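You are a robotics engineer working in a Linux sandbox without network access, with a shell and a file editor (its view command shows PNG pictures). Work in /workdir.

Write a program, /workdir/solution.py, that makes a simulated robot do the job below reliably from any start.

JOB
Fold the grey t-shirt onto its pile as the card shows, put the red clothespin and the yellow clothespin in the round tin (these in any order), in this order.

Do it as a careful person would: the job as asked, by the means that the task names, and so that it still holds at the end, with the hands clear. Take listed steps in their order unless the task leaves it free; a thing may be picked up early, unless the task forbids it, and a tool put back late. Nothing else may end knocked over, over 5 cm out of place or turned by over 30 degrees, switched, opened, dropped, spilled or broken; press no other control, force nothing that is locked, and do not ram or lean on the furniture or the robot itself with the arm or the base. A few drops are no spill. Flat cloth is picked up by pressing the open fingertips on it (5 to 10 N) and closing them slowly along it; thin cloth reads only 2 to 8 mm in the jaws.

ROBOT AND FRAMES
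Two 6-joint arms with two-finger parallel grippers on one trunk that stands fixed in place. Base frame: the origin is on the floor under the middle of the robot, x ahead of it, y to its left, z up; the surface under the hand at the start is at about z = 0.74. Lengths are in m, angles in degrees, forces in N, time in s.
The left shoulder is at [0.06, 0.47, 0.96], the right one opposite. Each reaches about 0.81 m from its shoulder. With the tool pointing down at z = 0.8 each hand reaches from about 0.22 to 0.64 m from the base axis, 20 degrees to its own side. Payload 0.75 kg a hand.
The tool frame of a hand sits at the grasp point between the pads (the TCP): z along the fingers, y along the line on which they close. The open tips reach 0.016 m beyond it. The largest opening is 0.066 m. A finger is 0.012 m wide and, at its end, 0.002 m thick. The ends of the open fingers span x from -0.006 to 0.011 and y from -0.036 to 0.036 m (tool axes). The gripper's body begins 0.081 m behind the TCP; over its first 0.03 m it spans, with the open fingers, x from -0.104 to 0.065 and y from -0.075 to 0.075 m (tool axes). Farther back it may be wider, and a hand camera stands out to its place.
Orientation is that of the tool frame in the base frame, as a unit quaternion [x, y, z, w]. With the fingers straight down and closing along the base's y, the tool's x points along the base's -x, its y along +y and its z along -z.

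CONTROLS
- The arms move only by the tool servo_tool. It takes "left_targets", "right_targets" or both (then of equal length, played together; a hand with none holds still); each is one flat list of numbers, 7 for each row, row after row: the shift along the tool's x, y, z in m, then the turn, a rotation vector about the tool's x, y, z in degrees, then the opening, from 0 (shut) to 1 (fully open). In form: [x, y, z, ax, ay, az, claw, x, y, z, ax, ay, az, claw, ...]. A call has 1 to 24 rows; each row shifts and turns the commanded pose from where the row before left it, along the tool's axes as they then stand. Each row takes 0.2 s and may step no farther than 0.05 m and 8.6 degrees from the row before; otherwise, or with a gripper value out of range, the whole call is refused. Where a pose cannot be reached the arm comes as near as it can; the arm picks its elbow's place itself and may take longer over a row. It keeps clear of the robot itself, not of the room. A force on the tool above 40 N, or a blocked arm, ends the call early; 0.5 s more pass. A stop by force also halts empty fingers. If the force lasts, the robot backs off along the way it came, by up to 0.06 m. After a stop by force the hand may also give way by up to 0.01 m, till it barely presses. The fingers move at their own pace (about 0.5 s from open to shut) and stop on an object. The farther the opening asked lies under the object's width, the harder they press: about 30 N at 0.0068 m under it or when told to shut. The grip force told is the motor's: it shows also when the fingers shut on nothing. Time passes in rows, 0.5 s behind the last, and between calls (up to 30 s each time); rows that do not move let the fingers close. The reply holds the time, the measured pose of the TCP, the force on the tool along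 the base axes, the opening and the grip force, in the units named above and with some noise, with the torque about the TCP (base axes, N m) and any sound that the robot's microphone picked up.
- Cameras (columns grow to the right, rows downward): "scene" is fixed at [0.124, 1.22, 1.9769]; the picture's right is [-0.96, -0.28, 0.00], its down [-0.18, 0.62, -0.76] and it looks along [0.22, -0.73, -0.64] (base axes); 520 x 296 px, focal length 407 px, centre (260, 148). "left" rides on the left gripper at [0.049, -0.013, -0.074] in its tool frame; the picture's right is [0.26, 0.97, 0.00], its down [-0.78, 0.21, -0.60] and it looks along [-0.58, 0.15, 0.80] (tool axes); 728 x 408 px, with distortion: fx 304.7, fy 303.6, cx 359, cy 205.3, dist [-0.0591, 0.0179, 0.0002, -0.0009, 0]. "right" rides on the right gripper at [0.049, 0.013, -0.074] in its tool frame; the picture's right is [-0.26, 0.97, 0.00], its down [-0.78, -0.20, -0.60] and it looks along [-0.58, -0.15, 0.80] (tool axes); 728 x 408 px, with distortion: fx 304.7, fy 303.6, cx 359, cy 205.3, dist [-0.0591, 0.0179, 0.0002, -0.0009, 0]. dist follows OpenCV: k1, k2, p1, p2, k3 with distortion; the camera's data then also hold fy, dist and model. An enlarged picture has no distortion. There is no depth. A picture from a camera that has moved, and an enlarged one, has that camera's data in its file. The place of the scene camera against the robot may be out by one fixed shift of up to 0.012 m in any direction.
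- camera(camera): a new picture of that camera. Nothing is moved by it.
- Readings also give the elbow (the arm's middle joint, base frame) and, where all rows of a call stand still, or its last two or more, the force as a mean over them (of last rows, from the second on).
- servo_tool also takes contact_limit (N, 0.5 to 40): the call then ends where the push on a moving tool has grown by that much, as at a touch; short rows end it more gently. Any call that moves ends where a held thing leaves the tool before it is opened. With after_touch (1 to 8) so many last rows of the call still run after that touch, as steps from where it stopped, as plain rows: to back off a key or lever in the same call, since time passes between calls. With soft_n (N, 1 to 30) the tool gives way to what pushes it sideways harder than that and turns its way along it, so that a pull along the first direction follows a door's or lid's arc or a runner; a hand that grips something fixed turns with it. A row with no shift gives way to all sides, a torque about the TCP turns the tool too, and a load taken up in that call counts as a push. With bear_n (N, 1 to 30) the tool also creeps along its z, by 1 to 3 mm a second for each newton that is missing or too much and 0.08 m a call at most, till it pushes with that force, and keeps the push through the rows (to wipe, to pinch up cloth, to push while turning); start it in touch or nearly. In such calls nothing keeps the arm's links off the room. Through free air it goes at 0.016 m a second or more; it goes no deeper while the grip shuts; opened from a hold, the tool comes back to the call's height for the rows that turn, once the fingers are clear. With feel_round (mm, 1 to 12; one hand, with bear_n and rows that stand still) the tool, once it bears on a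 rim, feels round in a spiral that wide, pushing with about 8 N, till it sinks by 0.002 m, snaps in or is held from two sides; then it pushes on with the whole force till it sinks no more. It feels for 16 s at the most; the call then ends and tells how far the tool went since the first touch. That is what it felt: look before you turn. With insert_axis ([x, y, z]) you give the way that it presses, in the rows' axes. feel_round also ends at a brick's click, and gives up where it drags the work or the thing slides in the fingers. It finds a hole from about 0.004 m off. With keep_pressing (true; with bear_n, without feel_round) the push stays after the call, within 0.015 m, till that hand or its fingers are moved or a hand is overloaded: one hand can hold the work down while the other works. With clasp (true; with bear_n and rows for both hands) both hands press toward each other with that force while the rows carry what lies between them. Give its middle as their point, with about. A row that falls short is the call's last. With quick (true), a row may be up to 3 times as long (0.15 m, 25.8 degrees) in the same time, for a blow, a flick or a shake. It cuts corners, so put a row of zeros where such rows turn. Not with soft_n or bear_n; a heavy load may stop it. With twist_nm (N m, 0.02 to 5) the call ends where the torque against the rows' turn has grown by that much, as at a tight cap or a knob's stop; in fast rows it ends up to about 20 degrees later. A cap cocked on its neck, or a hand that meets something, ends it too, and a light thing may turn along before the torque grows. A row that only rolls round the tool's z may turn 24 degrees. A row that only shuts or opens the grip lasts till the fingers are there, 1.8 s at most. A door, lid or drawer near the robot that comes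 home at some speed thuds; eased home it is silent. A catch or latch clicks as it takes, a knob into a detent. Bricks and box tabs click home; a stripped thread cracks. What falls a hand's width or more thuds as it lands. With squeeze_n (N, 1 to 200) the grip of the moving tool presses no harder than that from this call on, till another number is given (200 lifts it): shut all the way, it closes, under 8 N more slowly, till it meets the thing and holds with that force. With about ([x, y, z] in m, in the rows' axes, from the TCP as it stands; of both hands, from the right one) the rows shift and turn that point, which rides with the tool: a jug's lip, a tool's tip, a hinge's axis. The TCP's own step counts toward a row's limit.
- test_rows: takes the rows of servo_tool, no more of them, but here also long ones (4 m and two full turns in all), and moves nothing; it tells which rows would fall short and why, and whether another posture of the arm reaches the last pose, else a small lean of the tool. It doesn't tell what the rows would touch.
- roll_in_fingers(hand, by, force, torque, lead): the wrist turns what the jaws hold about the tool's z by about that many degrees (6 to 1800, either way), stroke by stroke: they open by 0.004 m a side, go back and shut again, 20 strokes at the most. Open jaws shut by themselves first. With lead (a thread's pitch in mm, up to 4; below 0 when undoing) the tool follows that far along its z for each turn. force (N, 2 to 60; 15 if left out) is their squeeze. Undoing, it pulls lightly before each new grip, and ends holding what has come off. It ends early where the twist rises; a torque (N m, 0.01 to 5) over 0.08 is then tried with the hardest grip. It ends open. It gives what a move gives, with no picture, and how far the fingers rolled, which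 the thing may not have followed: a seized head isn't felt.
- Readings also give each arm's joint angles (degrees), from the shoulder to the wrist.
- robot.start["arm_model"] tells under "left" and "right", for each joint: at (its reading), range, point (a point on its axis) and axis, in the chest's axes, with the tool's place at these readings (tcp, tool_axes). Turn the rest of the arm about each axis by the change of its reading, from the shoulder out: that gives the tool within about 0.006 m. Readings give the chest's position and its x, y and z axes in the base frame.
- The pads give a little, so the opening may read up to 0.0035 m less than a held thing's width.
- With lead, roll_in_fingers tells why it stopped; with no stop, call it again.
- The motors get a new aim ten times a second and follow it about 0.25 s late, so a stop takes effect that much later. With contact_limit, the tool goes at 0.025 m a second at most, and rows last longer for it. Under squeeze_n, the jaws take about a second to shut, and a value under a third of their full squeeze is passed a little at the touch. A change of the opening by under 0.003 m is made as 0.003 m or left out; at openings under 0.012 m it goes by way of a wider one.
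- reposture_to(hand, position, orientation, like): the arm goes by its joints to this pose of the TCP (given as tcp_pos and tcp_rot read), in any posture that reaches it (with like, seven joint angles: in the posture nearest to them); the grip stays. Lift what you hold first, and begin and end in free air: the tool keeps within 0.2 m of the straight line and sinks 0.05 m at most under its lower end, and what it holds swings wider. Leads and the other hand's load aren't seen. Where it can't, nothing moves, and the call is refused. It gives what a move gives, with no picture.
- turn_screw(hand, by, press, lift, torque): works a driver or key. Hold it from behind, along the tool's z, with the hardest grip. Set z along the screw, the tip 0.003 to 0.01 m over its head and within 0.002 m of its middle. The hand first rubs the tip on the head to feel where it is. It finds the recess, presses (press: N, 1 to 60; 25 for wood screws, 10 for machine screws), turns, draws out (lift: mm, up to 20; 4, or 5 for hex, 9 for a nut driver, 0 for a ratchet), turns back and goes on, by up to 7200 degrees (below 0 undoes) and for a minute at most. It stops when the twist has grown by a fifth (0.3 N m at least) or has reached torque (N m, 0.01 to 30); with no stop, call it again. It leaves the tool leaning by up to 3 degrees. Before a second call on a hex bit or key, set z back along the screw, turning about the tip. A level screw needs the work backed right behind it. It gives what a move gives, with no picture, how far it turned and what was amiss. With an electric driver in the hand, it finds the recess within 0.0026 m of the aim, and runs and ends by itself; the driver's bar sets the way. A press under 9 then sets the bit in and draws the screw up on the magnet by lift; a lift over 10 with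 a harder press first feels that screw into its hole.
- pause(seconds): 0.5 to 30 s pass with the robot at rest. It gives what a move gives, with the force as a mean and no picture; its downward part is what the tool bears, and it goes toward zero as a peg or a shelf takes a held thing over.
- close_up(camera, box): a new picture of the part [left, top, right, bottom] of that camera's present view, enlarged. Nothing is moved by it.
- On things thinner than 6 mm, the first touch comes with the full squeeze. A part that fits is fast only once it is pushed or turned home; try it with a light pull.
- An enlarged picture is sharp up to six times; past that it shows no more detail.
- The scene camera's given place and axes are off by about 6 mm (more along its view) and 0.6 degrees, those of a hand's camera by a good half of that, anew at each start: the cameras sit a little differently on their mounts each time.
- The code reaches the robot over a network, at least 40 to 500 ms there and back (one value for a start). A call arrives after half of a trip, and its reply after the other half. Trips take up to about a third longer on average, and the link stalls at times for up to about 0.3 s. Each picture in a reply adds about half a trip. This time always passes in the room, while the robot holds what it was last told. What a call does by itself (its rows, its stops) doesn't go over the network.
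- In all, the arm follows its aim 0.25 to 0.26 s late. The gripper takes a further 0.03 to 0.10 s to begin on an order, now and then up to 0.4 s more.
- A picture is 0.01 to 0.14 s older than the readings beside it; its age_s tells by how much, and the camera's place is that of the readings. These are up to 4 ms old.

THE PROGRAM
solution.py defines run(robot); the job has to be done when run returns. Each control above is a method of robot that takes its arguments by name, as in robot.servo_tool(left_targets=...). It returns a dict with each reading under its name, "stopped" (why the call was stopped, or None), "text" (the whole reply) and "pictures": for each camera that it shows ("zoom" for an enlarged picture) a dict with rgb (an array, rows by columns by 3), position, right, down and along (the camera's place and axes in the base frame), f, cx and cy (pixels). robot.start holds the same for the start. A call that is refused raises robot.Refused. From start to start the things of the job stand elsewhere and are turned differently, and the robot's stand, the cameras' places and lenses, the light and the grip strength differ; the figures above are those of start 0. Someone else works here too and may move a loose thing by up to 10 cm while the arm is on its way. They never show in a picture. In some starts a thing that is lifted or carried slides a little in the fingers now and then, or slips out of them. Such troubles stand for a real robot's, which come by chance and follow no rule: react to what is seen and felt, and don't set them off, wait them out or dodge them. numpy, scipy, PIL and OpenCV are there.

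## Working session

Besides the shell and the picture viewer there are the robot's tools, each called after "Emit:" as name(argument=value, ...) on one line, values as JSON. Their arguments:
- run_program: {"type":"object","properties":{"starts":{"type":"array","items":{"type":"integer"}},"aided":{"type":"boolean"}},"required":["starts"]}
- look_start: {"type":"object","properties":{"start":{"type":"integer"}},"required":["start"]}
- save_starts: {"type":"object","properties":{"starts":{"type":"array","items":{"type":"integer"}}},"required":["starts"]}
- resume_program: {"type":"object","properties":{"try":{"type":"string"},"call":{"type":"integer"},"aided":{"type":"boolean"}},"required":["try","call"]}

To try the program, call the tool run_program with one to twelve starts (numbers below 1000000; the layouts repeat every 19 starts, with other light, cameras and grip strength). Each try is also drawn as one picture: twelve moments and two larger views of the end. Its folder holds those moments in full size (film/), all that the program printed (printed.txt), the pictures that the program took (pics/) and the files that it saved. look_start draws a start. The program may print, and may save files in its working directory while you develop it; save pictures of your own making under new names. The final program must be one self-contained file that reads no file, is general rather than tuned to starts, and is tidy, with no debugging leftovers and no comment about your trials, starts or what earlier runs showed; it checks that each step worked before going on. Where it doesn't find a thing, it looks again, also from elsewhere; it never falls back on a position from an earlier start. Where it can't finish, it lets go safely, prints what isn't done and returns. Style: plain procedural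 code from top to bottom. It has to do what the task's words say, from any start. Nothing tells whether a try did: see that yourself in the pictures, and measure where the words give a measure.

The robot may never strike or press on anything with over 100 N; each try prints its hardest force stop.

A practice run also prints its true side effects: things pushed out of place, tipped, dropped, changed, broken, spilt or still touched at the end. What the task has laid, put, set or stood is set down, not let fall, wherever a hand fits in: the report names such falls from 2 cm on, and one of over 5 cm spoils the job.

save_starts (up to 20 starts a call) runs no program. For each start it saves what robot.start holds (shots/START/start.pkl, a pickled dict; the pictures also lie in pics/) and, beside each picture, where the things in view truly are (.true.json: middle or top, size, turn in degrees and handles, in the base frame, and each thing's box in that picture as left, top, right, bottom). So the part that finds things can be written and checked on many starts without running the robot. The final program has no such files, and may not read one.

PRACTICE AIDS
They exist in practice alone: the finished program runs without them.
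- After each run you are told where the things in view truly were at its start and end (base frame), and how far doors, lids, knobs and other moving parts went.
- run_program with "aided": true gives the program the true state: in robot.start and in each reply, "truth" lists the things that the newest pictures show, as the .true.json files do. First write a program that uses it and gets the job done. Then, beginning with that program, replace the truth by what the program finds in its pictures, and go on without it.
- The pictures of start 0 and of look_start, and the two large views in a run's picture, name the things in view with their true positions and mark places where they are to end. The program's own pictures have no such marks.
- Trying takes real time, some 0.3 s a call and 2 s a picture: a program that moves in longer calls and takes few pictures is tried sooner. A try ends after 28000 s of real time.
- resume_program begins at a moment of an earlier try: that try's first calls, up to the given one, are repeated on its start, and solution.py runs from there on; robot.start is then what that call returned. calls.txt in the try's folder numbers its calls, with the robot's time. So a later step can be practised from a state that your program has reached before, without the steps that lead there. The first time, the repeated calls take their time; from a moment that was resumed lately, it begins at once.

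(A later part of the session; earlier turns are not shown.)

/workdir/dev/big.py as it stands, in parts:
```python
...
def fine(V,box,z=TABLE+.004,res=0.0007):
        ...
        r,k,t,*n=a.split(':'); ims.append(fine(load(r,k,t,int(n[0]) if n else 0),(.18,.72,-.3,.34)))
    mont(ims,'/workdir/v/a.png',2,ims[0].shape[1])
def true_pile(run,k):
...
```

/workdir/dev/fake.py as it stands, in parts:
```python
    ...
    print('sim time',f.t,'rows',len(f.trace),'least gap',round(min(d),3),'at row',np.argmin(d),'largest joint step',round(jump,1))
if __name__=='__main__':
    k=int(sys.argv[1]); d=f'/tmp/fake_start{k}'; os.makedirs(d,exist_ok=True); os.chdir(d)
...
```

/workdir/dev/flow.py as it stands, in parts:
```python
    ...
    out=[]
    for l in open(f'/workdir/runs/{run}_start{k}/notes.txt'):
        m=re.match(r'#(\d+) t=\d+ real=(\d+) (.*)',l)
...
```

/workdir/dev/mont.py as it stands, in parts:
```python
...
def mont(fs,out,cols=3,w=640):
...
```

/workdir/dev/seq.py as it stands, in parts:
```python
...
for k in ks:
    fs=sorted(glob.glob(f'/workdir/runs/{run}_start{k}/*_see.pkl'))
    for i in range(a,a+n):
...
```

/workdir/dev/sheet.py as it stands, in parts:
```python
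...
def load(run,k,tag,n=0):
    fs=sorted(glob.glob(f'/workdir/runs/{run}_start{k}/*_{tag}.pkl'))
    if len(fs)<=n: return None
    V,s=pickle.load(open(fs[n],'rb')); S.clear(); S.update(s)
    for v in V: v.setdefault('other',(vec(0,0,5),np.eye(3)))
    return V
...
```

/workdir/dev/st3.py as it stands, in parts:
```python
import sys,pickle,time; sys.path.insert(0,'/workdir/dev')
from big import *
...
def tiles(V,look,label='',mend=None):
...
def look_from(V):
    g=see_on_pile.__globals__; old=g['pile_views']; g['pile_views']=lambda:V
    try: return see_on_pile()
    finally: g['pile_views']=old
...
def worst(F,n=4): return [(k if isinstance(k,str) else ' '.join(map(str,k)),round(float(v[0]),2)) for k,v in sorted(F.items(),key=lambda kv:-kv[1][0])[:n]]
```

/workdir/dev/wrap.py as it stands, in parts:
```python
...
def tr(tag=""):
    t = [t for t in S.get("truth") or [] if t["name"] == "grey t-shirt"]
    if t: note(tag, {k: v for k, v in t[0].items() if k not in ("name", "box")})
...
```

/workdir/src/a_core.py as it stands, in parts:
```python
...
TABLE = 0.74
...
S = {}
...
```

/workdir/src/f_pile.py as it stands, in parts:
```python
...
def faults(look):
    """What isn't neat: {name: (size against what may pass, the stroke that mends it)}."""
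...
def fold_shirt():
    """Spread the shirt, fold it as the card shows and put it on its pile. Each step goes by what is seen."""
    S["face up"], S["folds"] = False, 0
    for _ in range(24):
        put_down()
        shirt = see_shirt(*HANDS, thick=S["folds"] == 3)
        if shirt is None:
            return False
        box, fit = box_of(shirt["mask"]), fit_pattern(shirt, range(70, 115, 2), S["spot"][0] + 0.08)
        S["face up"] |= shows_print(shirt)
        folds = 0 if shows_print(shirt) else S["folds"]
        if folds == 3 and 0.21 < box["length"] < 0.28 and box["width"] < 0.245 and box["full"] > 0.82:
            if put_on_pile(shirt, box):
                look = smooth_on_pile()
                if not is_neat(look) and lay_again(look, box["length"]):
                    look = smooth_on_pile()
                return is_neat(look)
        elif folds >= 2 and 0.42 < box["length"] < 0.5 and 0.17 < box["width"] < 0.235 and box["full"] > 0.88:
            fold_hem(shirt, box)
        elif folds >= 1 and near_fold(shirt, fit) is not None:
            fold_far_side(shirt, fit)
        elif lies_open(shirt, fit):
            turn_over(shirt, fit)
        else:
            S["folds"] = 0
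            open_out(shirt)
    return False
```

```bash
cd /workdir; for k in 14 16; do echo == $k; grep -n -A40 "< fold_shirt" runs/018_start$k/notes.txt | cut -c1-220; done; grep -h STOP runs/018_start*/notes.txt | cut -c1-260
```

```text
== 14
141:#261 t=545 real=3874 < fold_shirt True
142-#261 t=545 real=3874 > bring
143-#271 t=568 real=3904 < bring True
144-#271 t=568 real=3904 > put_in_tin
145-#274 t=573 real=3911 > bring
146-#284 t=589 real=3936 < bring True
147-#298 t=617 real=3972 > is_in_tin
148-#300 t=622 real=3977 < is_in_tin True
149-#300 t=622 real=3977 < put_in_tin True
150-#300 t=622 real=3977 > put_in_tin
151-#429 t=783 real=4205 < put_in_tin False
== 16
110:#235 t=471 real=3672 < fold_shirt False
111-#236 t=473 real=3684 > bring
112-#246 t=491 real=3712 < bring True
113-#246 t=491 real=3712 > put_in_tin
114-#259 t=516 real=3747 > is_in_tin
115-#261 t=521 real=3754 < is_in_tin True
116-#261 t=521 real=3754 < put_in_tin True
117-#261 t=521 real=3754 > put_in_tin
118-#390 t=694 real=4032 < put_in_tin False
#128 t=290 real=2521 STOP servo_tool stopped in row 9 (left hand): the held thing left the tool; the commanded pose is now the measured one t: 290.2 left_tcp_pos: [0.5443, 0.2141, 0.7585] left_tcp_rot: [-0.179, 0.984, -0.003, 0.023] left_force: [6.4, -3.3, 2.4
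#201 t=502 real=4202 STOP servo_tool stopped in row 8 (right hand): the held thing left the tool; the commanded pose is now the measured one t: 501.6 left_tcp_pos: [0.5048, 0.1524, 0.7577] left_tcp_rot: [-0.459, 0.888, -0.012, 0.029] left_force: [-2.2, 2.7, 3.
#104 t=207 real=1287 STOP servo_tool stopped in row 9 (right hand): the held thing left the tool; the commanded pose is now the measured one t: 207.2 left_tcp_pos: [0.4734, 0.2901, 0.7585] left_tcp_rot: [0.597, 0.802, -0.002, 0.016] left_force: [-2.8, 1.2, 3.2
#138 t=294 real=2121 STOP servo_tool stopped in row 9 (left hand): the held thing left the tool; the commanded pose is now the measured one t: 293.8 left_tcp_pos: [0.3135, -0.1418, 0.7637] left_tcp_rot: [0.395, 0.887, -0.116, 0.209] left_force: [-0.6, 0.6, 2.6
#144 t=328 real=2606 STOP servo_tool stopped in row 8 (left hand): the held thing left the tool; the commanded pose is now the measured one t: 327.9 left_tcp_pos: [0.4819, 0.2618, 0.7578] left_tcp_rot: [0.727, 0.686, 0.02, 0.023] left_force: [-0.5, 0.7, 3.3] l
#181 t=422 real=3406 STOP servo_tool stopped in row 2 (right hand): the force on the tool passed its limit at 40 N (the readings are from after the stop); the commanded pose is now the measured one t: 422.3 left_tcp_pos: [0.3193, 0.062, 0.7887] left_tcp_rot: [
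#106 t=219 real=1558 STOP servo_tool stopped in row 6 (left hand): the held thing left the tool; the commanded pose is now the measured one t: 218.9 left_tcp_pos: [0.516, 0.2507, 0.7584] left_tcp_rot: [0.635, 0.773, -0.008, 0.009] left_force: [1.0, 0.3, 2.0] l
#234 t=469 real=3636 STOP servo_tool stopped in row 6 (right hand): the held thing left the tool; the commanded pose is now the measured one t: 468.8 left_tcp_pos: [0.2332, 0.2241, 1.3632] left_tcp_rot: [-0.345, 0.851, -0.342, -0.199] left_force: [0.1, 0.8, -0
#110 t=206 real=653 STOP servo_tool stopped in row 7 (left hand): the held thing left the tool; the commanded pose is now the measured one t: 206.3 left_tcp_pos: [0.445, 0.0554, 0.7598] left_tcp_rot: [0.815, 0.578, -0.03, 0.032] left_force: [-3.4, 2.7, 1.0] le
#139 t=291 real=1689 STOP servo_tool stopped in row 8 (left hand): the held thing left the tool; the commanded pose is now the measured one t: 291.1 left_tcp_pos: [0.4832, 0.2872, 0.7593] left_tcp_rot: [0.607, 0.794, -0.025, 0.029] left_force: [-0.4, 0.7, 4.3]
#160 t=346 real=2239 STOP servo_tool stopped in row 9 (left hand): the held thing left the tool; the commanded pose is now the measured one t: 345.9 left_tcp_pos: [0.3167, -0.1441, 0.7616] left_tcp_rot: [0.469, 0.85, -0.141, 0.194] left_force: [1.4, -4.1, 1.8]
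#164 t=353 real=2385 STOP servo_tool stopped in row 2 (right hand): the force on the tool passed its limit at 40 N (the readings are from after the stop); the commanded pose is now the measured one t: 353.2 left_tcp_pos: [0.3101, 0.0733, 0.7933] left_tcp_rot: 
#115 t=248 real=1572 STOP servo_tool stopped in row 9 (right hand): the held thing left the tool; the commanded pose is now the measured one t: 247.6 left_tcp_pos: [0.509, 0.2535, 0.7584] left_tcp_rot: [0.71, 0.704, -0.001, 0.015] left_force: [-0.3, 0.4, 1.8] 
#94 t=203 real=1527 STOP servo_tool None t: 203.2 left_tcp_pos: [0.7001, 0.3044, 1.1261] left_tcp_rot: [0.919, 0.101, 0.34, 0.171] left_force: [-6.9, 1.2, -0.7] left_wrist_torque: [-0.19, -0.26, -0.02] t the tool's z of: [20.0, -330.0] right joints allow a tur
#142 t=349 real=3287 STOP servo_tool stopped in row 8 (right hand): the held thing left the tool; the commanded pose is now the measured one t: 348.9 left_tcp_pos: [0.5745, 0.1176, 0.7596] left_tcp_rot: [-0.113, 0.984, -0.032, 0.131] left_force: [2.3, -2.1, 1.
#154 t=384 real=3489 STOP servo_tool stopped in row 9 (right hand): the held thing left the tool; the commanded pose is now the measured one t: 384.4 left_tcp_pos: [0.4652, 0.2383, 0.7604] left_tcp_rot: [0.666, 0.745, -0.029, 0.028] left_force: [0.2, 0.9, 2.5]
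#93 t=192 real=943 STOP servo_tool stopped in row 9 (right hand): the held thing left the tool; the commanded pose is now the measured one t: 191.5 left_tcp_pos: [0.3925, 0.3034, 1.0512] left_tcp_rot: [0.917, 0.399, -0.015, 0.005] left_force: [-1.3, 0.3, -1.2]
#137 t=313 real=2294 STOP servo_tool stopped in row 9 (left hand): the held thing left the tool; the commanded pose is now the measured one t: 312.7 left_tcp_pos: [0.2957, -0.1493, 0.763] left_tcp_rot: [0.588, 0.773, -0.143, 0.193] left_force: [3.7, -7.9, 0.8]
#153 t=348 real=2646 STOP servo_tool stopped in row 8 (right hand): the held thing left the tool; the commanded pose is now the measured one t: 348.5 left_tcp_pos: [0.2341, 0.2282, 1.3701] left_tcp_rot: [-0.305, 0.858, -0.364, -0.196] left_force: [5.7, -2.1, 1
```

```bash
cd /workdir; cat > dev/wipes.py <<'EOF'
"""wipes.py run starts [which] [cols] [mode]: looks at the pile with the next stroke drawn; which = all | ends | i,j,k"""
import sys; sys.path.insert(0,'/workdir/dev')
from st3 import *
import re
def loadz(run,k,n):
    V=load(run,k,'zoom',n)
    for v in V: v.setdefault('clear',np.ones(v['picture']['rgb'].shape[:2],np.uint8))
    return V
def strokes(run,k):
    return [(int(m[1]),np.array([float(x) for x in m[2].split()])) for m in re.finditer(r'#(\d+) .* stroke \[(.*?)\]',open(f'/workdir/runs/{run}_start{k}/notes.txt').read())]
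def numbers(run,k): return [int(os.path.basename(f)[:3]) for f in sorted(glob.glob(f'/workdir/runs/{run}_start{k}/*_zoom.pkl'))]
if __name__=='__main__':
    run=sys.argv[1]; which=sys.argv[3] if len(sys.argv)>3 else 'all'; cols=int(sys.argv[4]) if len(sys.argv)>4 else 8; mode=sys.argv[5] if len(sys.argv)>5 else 'both'; ims=[]
    for k in sys.argv[2].split(','):
        W=strokes(run,k); nums=numbers(run,k)
        ns={'all':range(1,len(nums)),'ends':(1,len(nums)-1),'last':(len(nums)-1,),'first':(1,)}.get(which) or [int(x) for x in which.split(',')]
        for n in ns:
            if not 0<n<len(nums): continue
            V=loadz(run,k,n); look=look_from(V); w=[w for c,w in W if nums[n]<=c<(nums+[9999])[n+1]]
            t=tiles(V,look,f'{k}:{n}',(w[0][:2],w[0][2:4]) if w else None)
            f=worst(faults(look),1)[0]; cv2.putText(t[0],f'{f[0][:12]} {f[1]}',(3,312),0,.5,(0,0,255),1,cv2.LINE_AA)
            if w: cv2.putText(t[0],'%.1f'%w[0][5],(250,16),0,.5,(255,0,255),1,cv2.LINE_AA)
            ims+=t if mode=='both' else [t[mode=='h']]
    mont(ims,'/workdir/v/a.png',cols,1560//cols)
EOF
python dev/wipes.py 018 3,4,6,7,9,10,11,12,14,16,17 ends 8
```

```text
(no output)
```

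View /workdir/v/a.png

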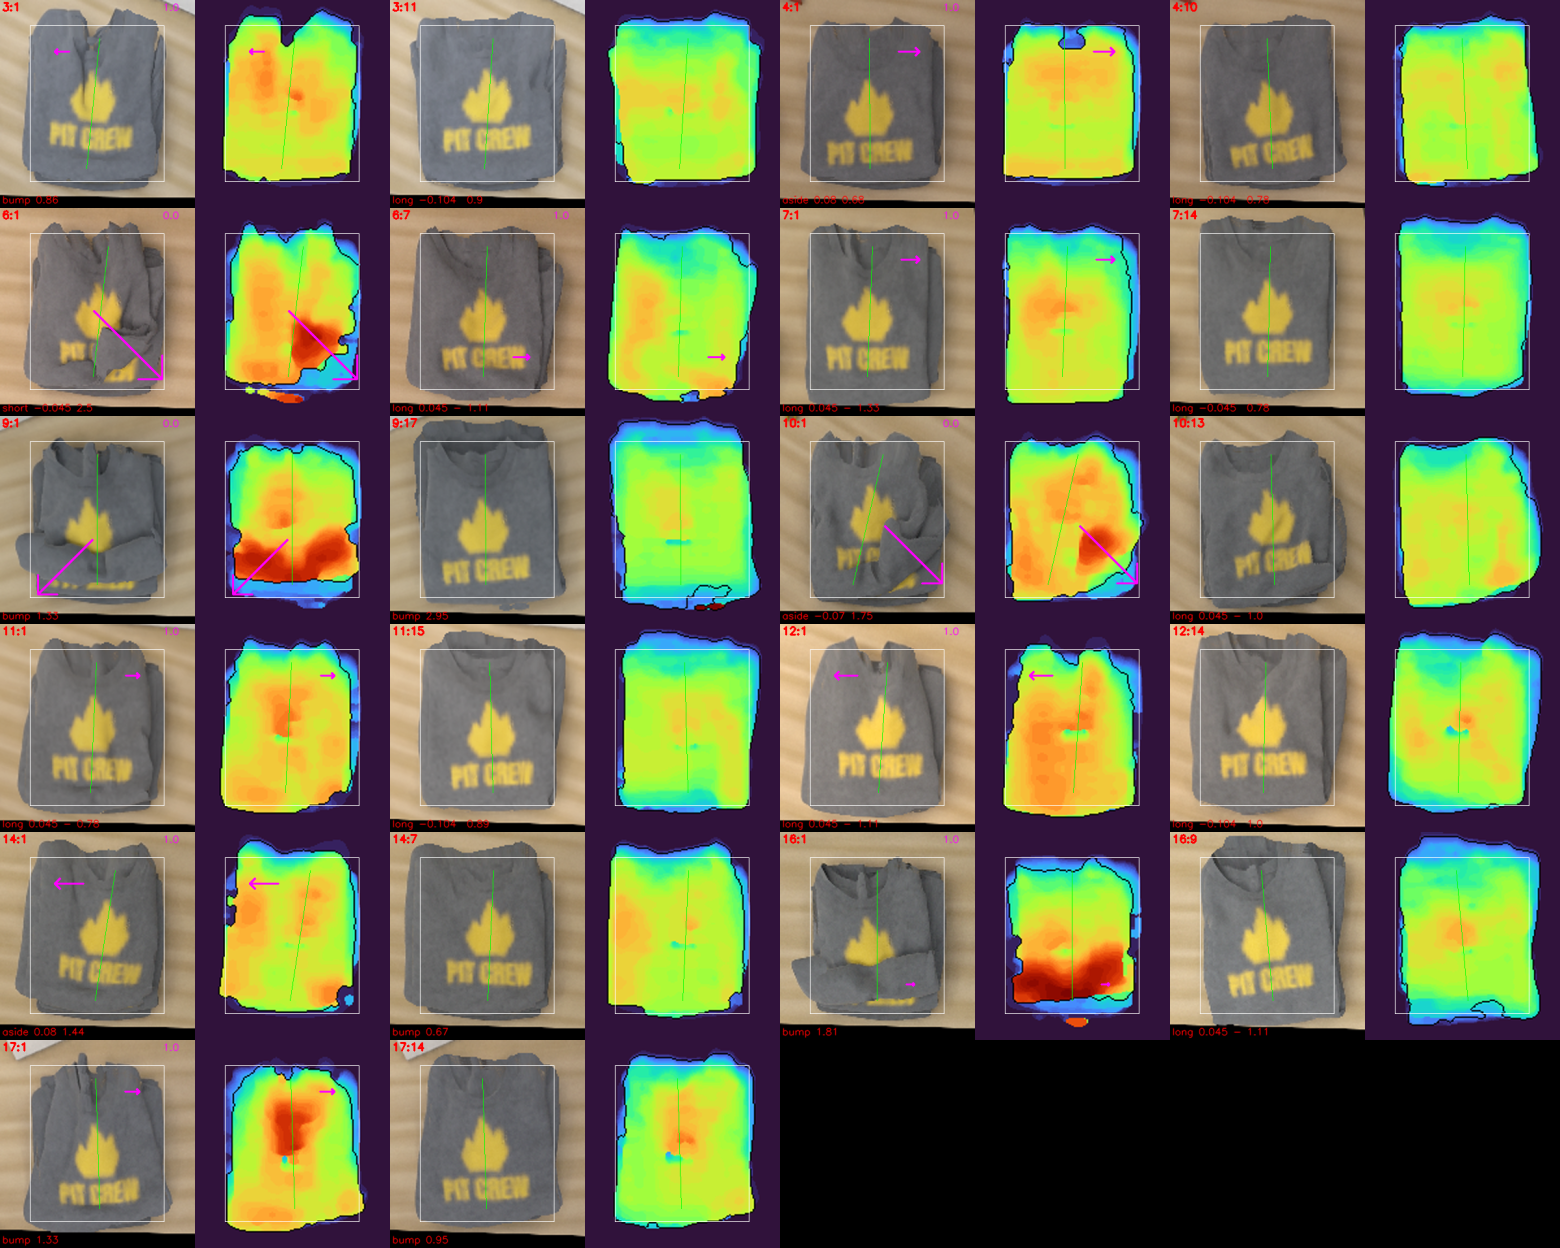

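```bash
cd /workdir; python dev/wipes.py 018 9,11 all 8 rgb; for k in 9 11; do grep -E "stroke|faults" runs/018_start$k/notes.txt | cut -c1-170 | sed 's/t=[0-9]* real=[0-9]* //'; done
```

```text
#170 faults level 0.038 False [('bump', 1.33), ('short 0.045 -0.118', 1.23), ('short -0.045 -0.118', 1.2), ('short 0.104 -0.055', 1.03)]
#170 stroke [ 0.0072 -0.0312  0.0838 -0.0838  0.038   0.      0.031   0.    ]
#179 faults level 0.030 True [('long -0.045 -0.118', 1.78), ('long 0.045 -0.118', 1.67), ('along', 1.46), ('aside -0.07', 0.93)]
#179 stroke [-0.0312  0.08   -0.0338  0.      0.011   1.      0.011   1.    ]
#188 faults level 0.028 True [('long 0.045 -0.118', 1.56), ('long -0.045 -0.118', 1.56), ('along', 1.42), ('aside -0.07', 0.83)]
#188 stroke [0.0509 0.08   0.02   0.     0.011  1.     0.011  1.    ]
#197 faults level 0.028 True [('long 0.045 -0.118', 1.56), ('long -0.045 -0.118', 1.56), ('along', 1.39), ('bump', 0.95)]
#197 stroke [-0.0345  0.08   -0.0305  0.      0.011   1.      0.011   1.    ]
#206 faults level 0.028 True [('long -0.045 -0.118', 1.78), ('long 0.045 -0.118', 1.56), ('along', 1.46), ('aside -0.07', 0.69)]
#206 stroke [0.0453 0.08   0.02   0.     0.011  1.     0.011  1.    ]
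#215 faults level 0.028 True [('long 0.045 -0.118', 1.56), ('long -0.045 -0.118', 1.56), ('along', 1.43), ('bump', 1.05)]
#215 stroke [-0.0317 -0.07   -0.0333  0.      0.011   1.      0.011   1.    ]
#224 faults level 0.028 True [('long 0.045 -0.118', 2.0), ('long -0.045 -0.118', 2.0), ('along', 1.67), ('short 0.104 -0.055', 0.9)]
#224 stroke [ 0.0381 -0.07    0.0269  0.      0.011   1.      0.011   1.    ]
#233 faults level 0.026 True [('long 0.045 -0.118', 2.0), ('long -0.045 -0.118', 1.89), ('along', 1.67), ('long -0.104 -0.055', 0.78)]
#233 stroke [-0.0434 -0.07   -0.0216  0.      0.011   1.      0.011   1.    ]
#242 faults level 0.026 True [('long -0.045 -0.118', 1.78), ('long 0.045 -0.118', 1.67), ('along', 1.59), ('long -0.104 -0.055', 1.0)]
#242 stroke [-0.045 -0.11  -0.     0.03   0.006  2.5    0.006  2.5  ]
#251 faults level 0.026 True [('long -0.104 -0.055', 1.22), ('short -0.045 -0.118', 1.0), ('along', 0.98), ('short 0.104 -0.055', 0.9)]
#251 stroke [-0.096 -0.055  0.022 -0.     0.006  2.5    0.006  2.5  ]
#260 faults level 0.026 True [('bump', 1.71), ('long -0.104 -0.055', 1.22), ('long 0.045 -0.118', 1.11), ('short 0.104 -0.055', 0.8)]
#260 stroke [0.044 0.074 0.013 0.    0.011 1.    0.011 1.   ]
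#269 faults level 0.026 True [('bump', 2.38), ('long -0.104 -0.055', 1.12), ('long 0.045 -0.118', 1.11), ('long -0.045 -0.118', 1.11)]
#269 stroke [ 0.0397 -0.075   0.0173  0.      0.011   1.      0.011   1.    ]
#278 faults level 0.026 True [('long 0.045 -0.118', 1.22), ('long -0.104 -0.055', 1.11), ('short 0.104 -0.055', 1.1), ('bump', 0.76)]
#278 stroke [ 0.045 -0.11  -0.     0.022  0.006  2.5    0.006  2.5  ]
#287 faults level 0.026 True [('long -0.104 -0.055', 1.12), ('short 0.104 -0.055', 1.1), ('long 0.045 -0.118', 0.89), ('along', 0.64)]
#287 stroke [-0.096  -0.055   0.0202 -0.      0.006   2.5     0.006   2.5   ]
#296 faults level 0.026 True [('short 0.104 -0.055', 0.9), ('long 0.045 -0.118', 0.89), ('along', 0.68), ('long -0.104 -0.055', 0.68)]
#296 stroke [ 0.056 -0.055  0.018  0.     0.006  2.5    0.006  2.5  ]
#305 faults level 0.026 True [('bump', 2.57), ('long -0.045 -0.118', 1.22), ('long 0.045 -0.118', 1.0), ('short 0.104 -0.055', 0.9)]
#305 stroke [-0.045 -0.11  -0.     0.022  0.006  2.5    0.006  2.5  ]
#314 faults level 0.024 True [('bump', 2.95), ('long -0.045 -0.118', 1.22), ('long 0.045 -0.118', 1.11), ('short 0.104 -0.055', 0.8)]
#159 faults level 0.036 True [('long 0.045 -0.118', 0.78), ('short -0.104 0.05', 0.7), ('short -0.104 -0.055', 0.7), ('bump', 0.67)]
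#159 stroke [-0.0436  0.08   -0.0214  0.      0.011   1.      0.011   1.    ]
#168 faults level 0.036 True [('long 0.045 -0.118', 0.78), ('bump', 0.76), ('aside 0.08', 0.75), ('short -0.104 -0.055', 0.6)]
#168 stroke [0.0323 0.08   0.0327 0.     0.011  1.     0.011  1.    ]
#177 faults level 0.034 True [('long 0.045 -0.118', 0.78), ('short -0.104 -0.055', 0.7), ('short -0.045 -0.118', 0.7), ('bump', 0.67)]
#177 stroke [-0.0404  0.08   -0.0246  0.      0.011   1.      0.011   1.    ]
#186 faults level 0.032 True [('short -0.104 0.05', 0.8), ('long 0.045 -0.118', 0.78), ('long -0.045 -0.118', 0.78), ('bump', 0.67)]
#186 stroke [-0.0384 -0.07   -0.0266  0.      0.011   1.      0.011   1.    ]
#195 faults level 0.030 True [('long 0.045 -0.118', 1.0), ('aside 0.08', 0.83), ('long -0.045 -0.118', 0.78), ('short 0.104 0.05', 0.6)]
#195 stroke [ 0.0401 -0.07    0.0249  0.      0.011   1.      0.011   1.    ]
#204 faults level 0.030 True [('long 0.045 -0.118', 1.11), ('long -0.045 -0.118', 0.78), ('aside 0.08', 0.6), ('bump', 0.57)]
#204 stroke [-0.0421 -0.07   -0.0229  0.      0.011   1.      0.011   1.    ]
#213 faults level 0.030 True [('long 0.045 -0.118', 1.11), ('long -0.045 -0.118', 1.0), ('aside 0.08', 0.93), ('bump', 0.57)]
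#213 stroke [ 0.045 -0.11  -0.     0.02   0.006  2.5    0.006  2.5  ]
#222 faults level 0.030 True [('short 0.104 0.05', 1.0), ('long -0.104 0.05', 0.89), ('aside 0.08', 0.8), ('short 0.104 -0.055', 0.7)]
#222 stroke [0.054 0.05  0.02  0.    0.006 2.5   0.006 2.5  ]
#231 faults level 0.028 True [('long -0.104 0.05', 0.89), ('short 0.104 0.05', 0.7), ('short 0.104 -0.055', 0.7), ('long 0.045 -0.118', 0.67)]
#231 stroke [-0.096  0.05   0.016 -0.     0.006  2.5    0.006  2.5  ]
#240 faults level 0.028 True [('long -0.104 0.05', 0.89), ('short 0.104 0.05', 0.8), ('short 0.104 -0.055', 0.7), ('long 0.045 -0.118', 0.67)]
#240 stroke [-0.096  0.05   0.016 -0.     0.006  2.5    0.006  2.5  ]
#249 faults level 0.028 True [('long -0.104 0.05', 0.89), ('short 0.104 0.05', 0.8), ('short 0.104 -0.055', 0.8), ('long 0.045 -0.118', 0.78)]
#249 stroke [0.058 0.05  0.016 0.    0.006 2.5   0.006 2.5  ]
#258 faults level 0.028 True [('long -0.104 0.05', 0.89), ('short 0.104 0.05', 0.8), ('long 0.045 -0.118', 0.78), ('long -0.045 -0.118', 0.78)]
#258 stroke [ 0.045 -0.11  -0.     0.014  0.006  2.5    0.006  2.5  ]
#267 faults level 0.028 True [('long -0.104 0.05', 0.89), ('short 0.104 0.05', 0.8), ('long 0.045 -0.118', 0.78), ('long -0.045 -0.118', 0.78)]
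#267 stroke [-0.045 -0.11  -0.     0.014  0.006  2.5    0.006  2.5  ]
#276 faults level 0.028 True [('long -0.104 0.05', 0.89), ('short 0.104 0.05', 0.8), ('long -0.045 -0.118', 0.78), ('short 0.104 -0.055', 0.7)]
#276 stroke [-0.045 -0.11  -0.     0.014  0.006  2.5    0.006  2.5  ]
#285 faults level 0.028 True [('long -0.104 0.05', 0.89), ('short 0.104 0.05', 0.8), ('long 0.045 -0.118', 0.78), ('long -0.045 -0.118', 0.78)]
```

View /workdir/v/a.png

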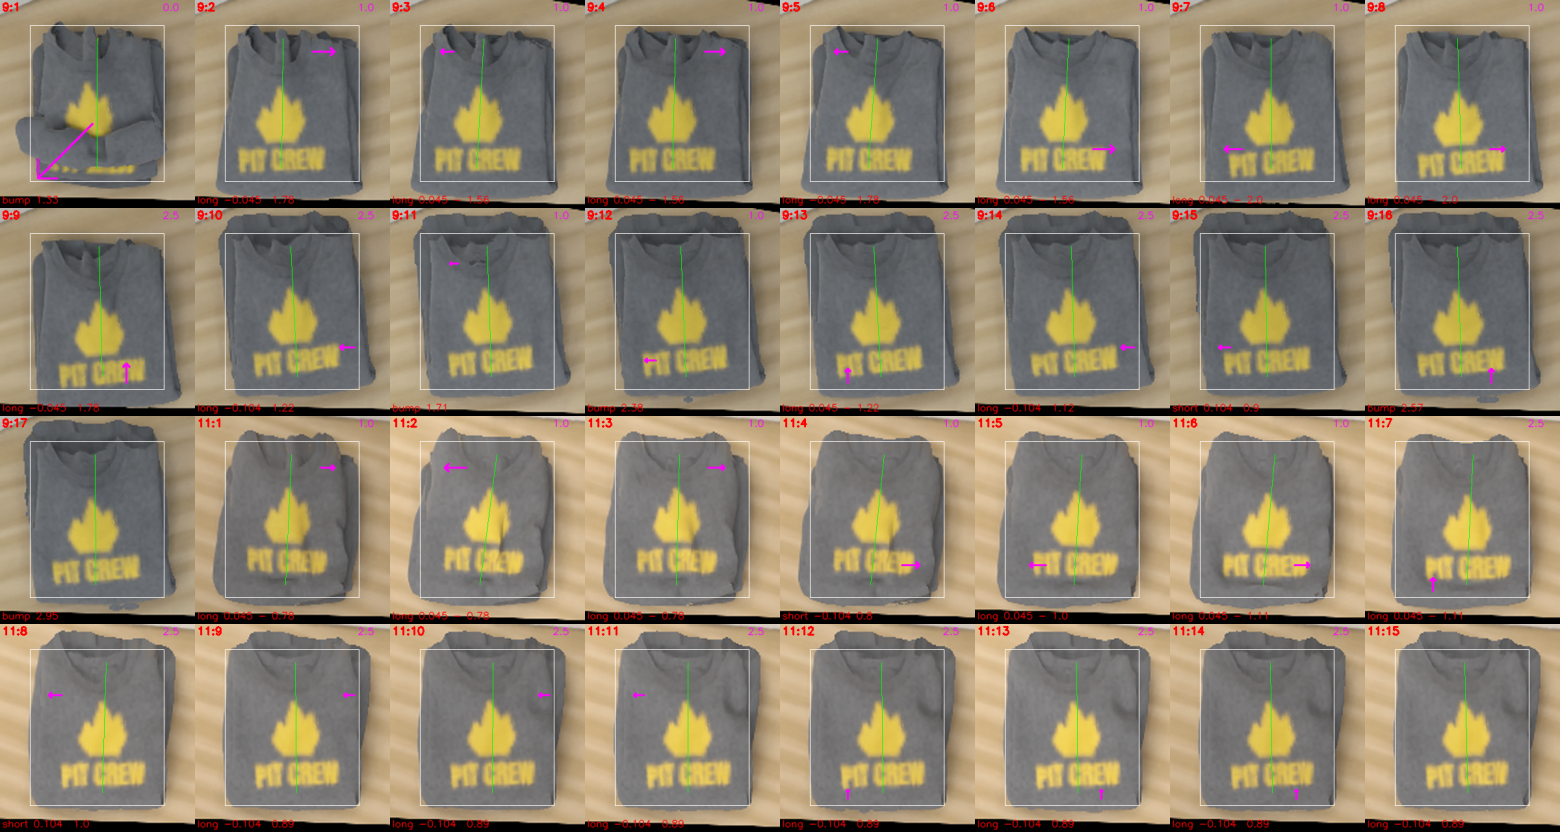

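```bash
cd /workdir; for k in 3 4 6 7 9 10 11 12 14 16 17; do echo "== $k"; awk '/< box_of/{b=$0} /> put_on_pile/{print b; f=1} f&&/pinch|release|STOP/{print} /< put_on_pile/{f=0}' runs/018_start$k/notes.txt | sed 's/t=[0-9]* real=[0-9]* //; s/array//g; s/np.float64//g' | cut -c1-200; done; ls runs/018_start9 | grep jpg | tr '\n' ' '
```

```text
== 3
#143 < box_of L 0.254 W 0.203 F 0.94
#151 pinch (1.0, 6.0, 0.003) real 256 [('right', ([ 0.3637, -0.0686]), 87, 'lean', 1, 'op', 0.0065, 6.0, 'tips', ([ 0.3585, -0.0728,  0.7611]))]
#157 release at [([ 0.3729, -0.6381,  0.8497])] [0.0065]
== 4
#146 < box_of L 0.234 W 0.203 F 0.93
#154 pinch (1.0, 6.0, 0.003) real 299 [('right', ([ 0.3671, -0.0565]), 88, 'lean', 2, 'op', 0.0068, 13.9, 'tips', ([ 0.3634, -0.0588,  0.7583]))]
#161 release at [([ 0.3417, -0.7145,  0.8498])] [0.0068]
== 6
#196 < box_of L 0.243 W 0.211 F 0.91
#204 pinch (1.0, 6.0, 0.003) real 141 [('right', ([ 0.3711, -0.0572]), 87, 'lean', 2, 'op', 0.0074, 11.4, 'tips', ([ 0.365 , -0.0611,  0.7594]))]
#210 release at [([ 0.3537, -0.4611,  0.854 ])] [0.0066]
== 7
#166 < box_of L 0.253 W 0.194 F 0.94
#174 pinch (1.0, 6.0, 0.003) real 207 [('right', ([ 0.3656, -0.0615]), 89, 'lean', 2, 'op', 0.0081, 13.9, 'tips', ([ 0.3601, -0.0647,  0.7574]))]
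#181 release at [([ 0.3813, -0.6055,  0.85  ])] [0.0072]
== 9
#145 < box_of L 0.245 W 0.214 F 0.89
#153 STOP servo_tool stopped in row 8 (right hand): the held thing left the tool; the commanded pose is now the measured one t: 348.5 left_tcp_pos: [0.2341, 0.2282, 1.3701] left_tcp_rot: [-0.305, 0.85
#154 pinch (1.0, 6.0, 0.003) real 327 [('right', ([ 0.36 , -0.069]), 87, 'lean', 3, 'op', 0.0054, 30.3, 'tips', ([ 0.3591, -0.0681,  0.7639]))]
#156 pinch (1.0, 8.0, 0.003) real 142 [('right', ([ 0.36 , -0.069]), 87, 'lean', 1, 'op', 0.0079, 32.0, 'tips', ([ 0.3552, -0.0745,  0.7598]))]
#163 release at [([ 0.4412, -0.513 ,  0.8497])] [0.0076]
== 10
#150 < box_of L 0.236 W 0.212 F 0.89
#158 pinch (1.0, 6.0, 0.003) real 132 [('right', ([ 0.3644, -0.0546]), 89, 'lean', 2, 'op', 0.007, 27.4, 'tips', ([ 0.359 , -0.0595,  0.7583]))]
#165 release at [([ 0.3801, -0.7532,  0.8484])] [0.0067]
== 11
#138 < box_of L 0.244 W 0.212 F 0.91
#146 pinch (1.0, 6.0, 0.003) real 213 [('right', ([ 0.3923, -0.0686]), 91, 'lean', 1, 'op', 0.0075, 24.6, 'tips', ([ 0.3902, -0.0656,  0.7653]))]
#152 release at [([ 0.4361, -0.5262,  0.852 ])] [0.007]
== 12
#146 < box_of L 0.256 W 0.219 F 0.91
#154 pinch (1.0, 6.0, 0.003) real 186 [('right', ([ 0.375 , -0.0717]), 88, 'lean', 1, 'op', 0.005, 33.0, 'tips', ([ 0.3716, -0.0736,  0.7614]))]
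#156 pinch (1.0, 8.0, 0.003) real 162 [('right', ([ 0.375 , -0.0717]), 88, 'lean', 1, 'op', 0.0072, 13.7, 'tips', ([ 0.3705, -0.0751,  0.7603]))]
#162 release at [([ 0.342 , -0.5253,  0.8517])] [0.0069]
== 14
#185 < box_of L 0.245 W 0.214 F 0.89
#193 pinch (1.0, 6.0, 0.003) real 107 [('right', ([ 0.3754, -0.0563]), 85, 'lean', 1, 'op', 0.0071, 7.4, 'tips', ([ 0.3705, -0.0596,  0.7606]))]
#199 release at [([ 0.3959, -0.5728,  0.8481])] [0.0068]
== 16
#134 < box_of L 0.248 W 0.206 F 0.94
#142 pinch (1.0, 6.0, 0.003) real 170 [('right', ([ 0.381, -0.058]), 90, 'lean', 1, 'op', 0.0054, 26.5, 'tips', ([ 0.3751, -0.0619,  0.76  ]))]
#144 pinch (1.0, 8.0, 0.003) real 121 [('right', ([ 0.381, -0.058]), 90, 'lean', 1, 'op', 0.009, 24.5, 'tips', ([ 0.3737, -0.0639,  0.7583]))]
#150 release at [([ 0.4807, -0.468 ,  0.8504])] [0.0086]
== 17
#168 < box_of L 0.248 W 0.226 F 0.91
#176 pinch (1.0, 6.0, 0.003) real 100 [('right', ([ 0.3635, -0.0635]), 85, 'lean', 1, 'op', 0.0076, 28.3, 'tips', ([ 0.3582, -0.0674,  0.7651]))]
#183 release at [([ 0.4032, -0.6203,  0.8462])] [0.0072]
089_hang.jpg 094_hang.jpg 096_hang.jpg 098_hang.jpg 108_hang.jpg 119_hang.jpg 121_release.jpg 126_flat.jpg 130_release.jpg 135_flat.jpg 140_release.jpg 145_flat.jpg 158_hang.jpg 161_hang.jpg 163_release.jpg 315_pile.jpg 
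```

```bash
cd /workdir; cat > /tmp/h.py <<'EOF'
import sys,glob,os,re; sys.path.insert(0,'/workdir/dev')
from big import *
run=sys.argv[1]; ims=[]
for k in sys.argv[2].split(','):
    t=open(f'/workdir/runs/{run}_start{k}/notes.txt').read()
    a=int(re.search(r'#(\d+) .*> put_on_pile',t)[1]); b=int(re.search(r'#(\d+) .*< put_on_pile',t)[1])
    fs=[f for f in sorted(glob.glob(f'/workdir/runs/{run}_start{k}/*.jpg')) if a<int(os.path.basename(f)[:3])<=b]
    n=len(glob.glob(f'/workdir/runs/{run}_start{k}/*_see.pkl'))
    V=load(run,k,'see',n-1); im=fine(V,(.24,.52,-.14,.24),TABLE+.016); cv2.putText(im,k,(40,40),0,1.2,(0,0,255),2); ims.append(im)
    ims+=[cv2.imread(f) for f in fs[-3:]]
mont(ims,'/workdir/v/a.png',4,390)
EOF
python /tmp/h.py 018 9,16,6,10,4
```

```text
(no output)
```

View /workdir/v/a.png

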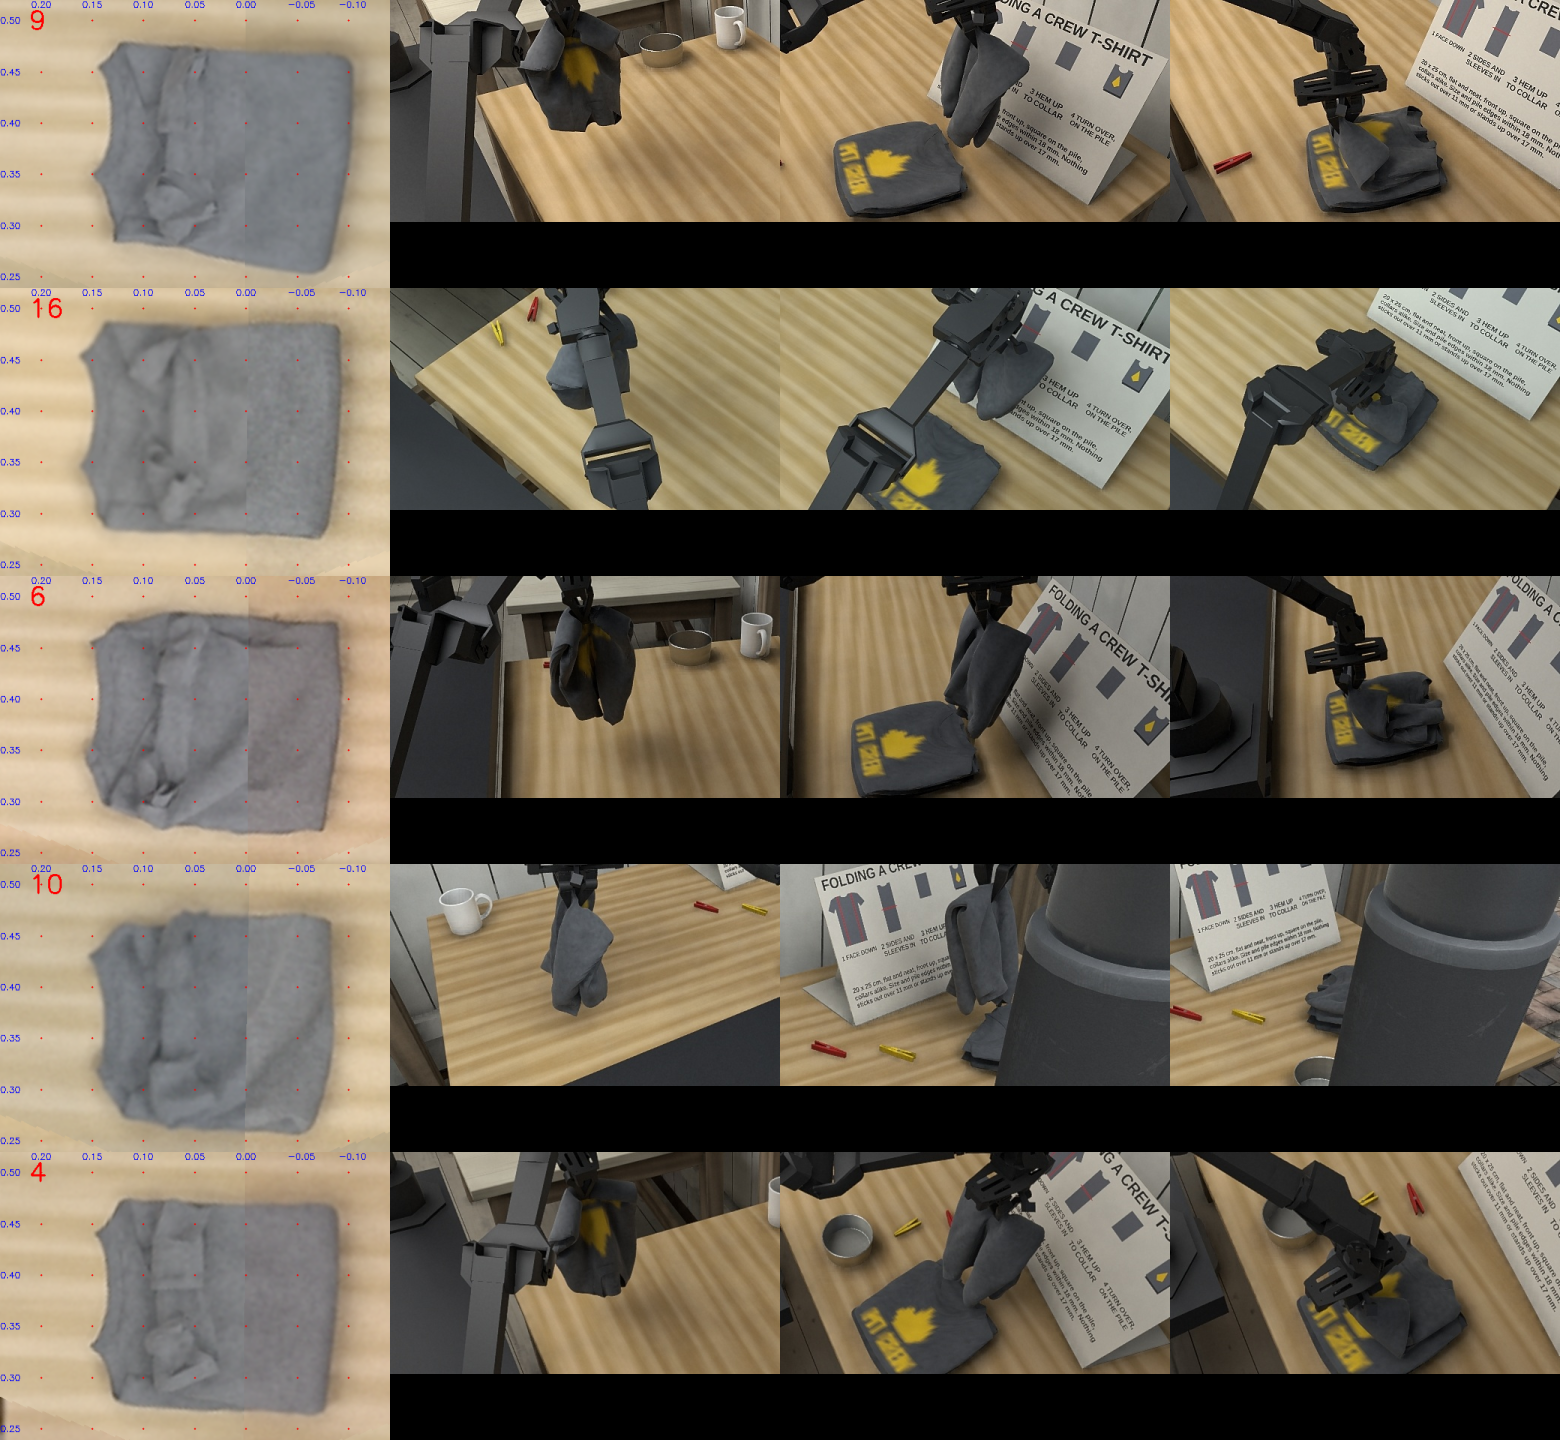

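```bash
cd /workdir; cat > /tmp/e.py <<'EOF'
import sys,glob,os,re; sys.path.insert(0,'/workdir/dev')
from wipes import *
run=sys.argv[1]; ims=[]
for k in sys.argv[2].split(','):
    n=len(numbers(run,k))-1; V=loadz(run,k,n)
    im=V[1]['picture']['rgb'][...,::-1]; im=(255*(im/255)**.75).astype(np.uint8)[:, 130:600].copy(); cv2.putText(im,k,(4,24),0,.9,(0,0,255),2); ims.append(im)
    t=[t for t in S.get('truth',[]) if t['name']=='grey t-shirt']
    if t: print(k,{a:b for a,b in t[0].items() if a in('top_z','size','lies_open')})
mont(ims,'/workdir/v/a.png',4,390)
EOF
python /tmp/e.py 018 3,4,6,7,9,10,11,12,14,16,17
```

```text
3 {'top_z': 0.816, 'lies_open': 0.31}
4 {'top_z': 0.818, 'lies_open': 0.27}
6 {'top_z': 0.825, 'lies_open': 0.28}
7 {'top_z': 0.815, 'lies_open': 0.27}
9 {'top_z': 0.813, 'lies_open': 0.27}
10 {'top_z': 0.823, 'lies_open': 0.27}
11 {'top_z': 0.816, 'lies_open': 0.27}
12 {'top_z': 0.82, 'lies_open': 0.28}
14 {'top_z': 0.82, 'lies_open': 0.28}
16 {'top_z': 0.819, 'lies_open': 0.27}
17 {'top_z': 0.823, 'lies_open': 0.27}
```

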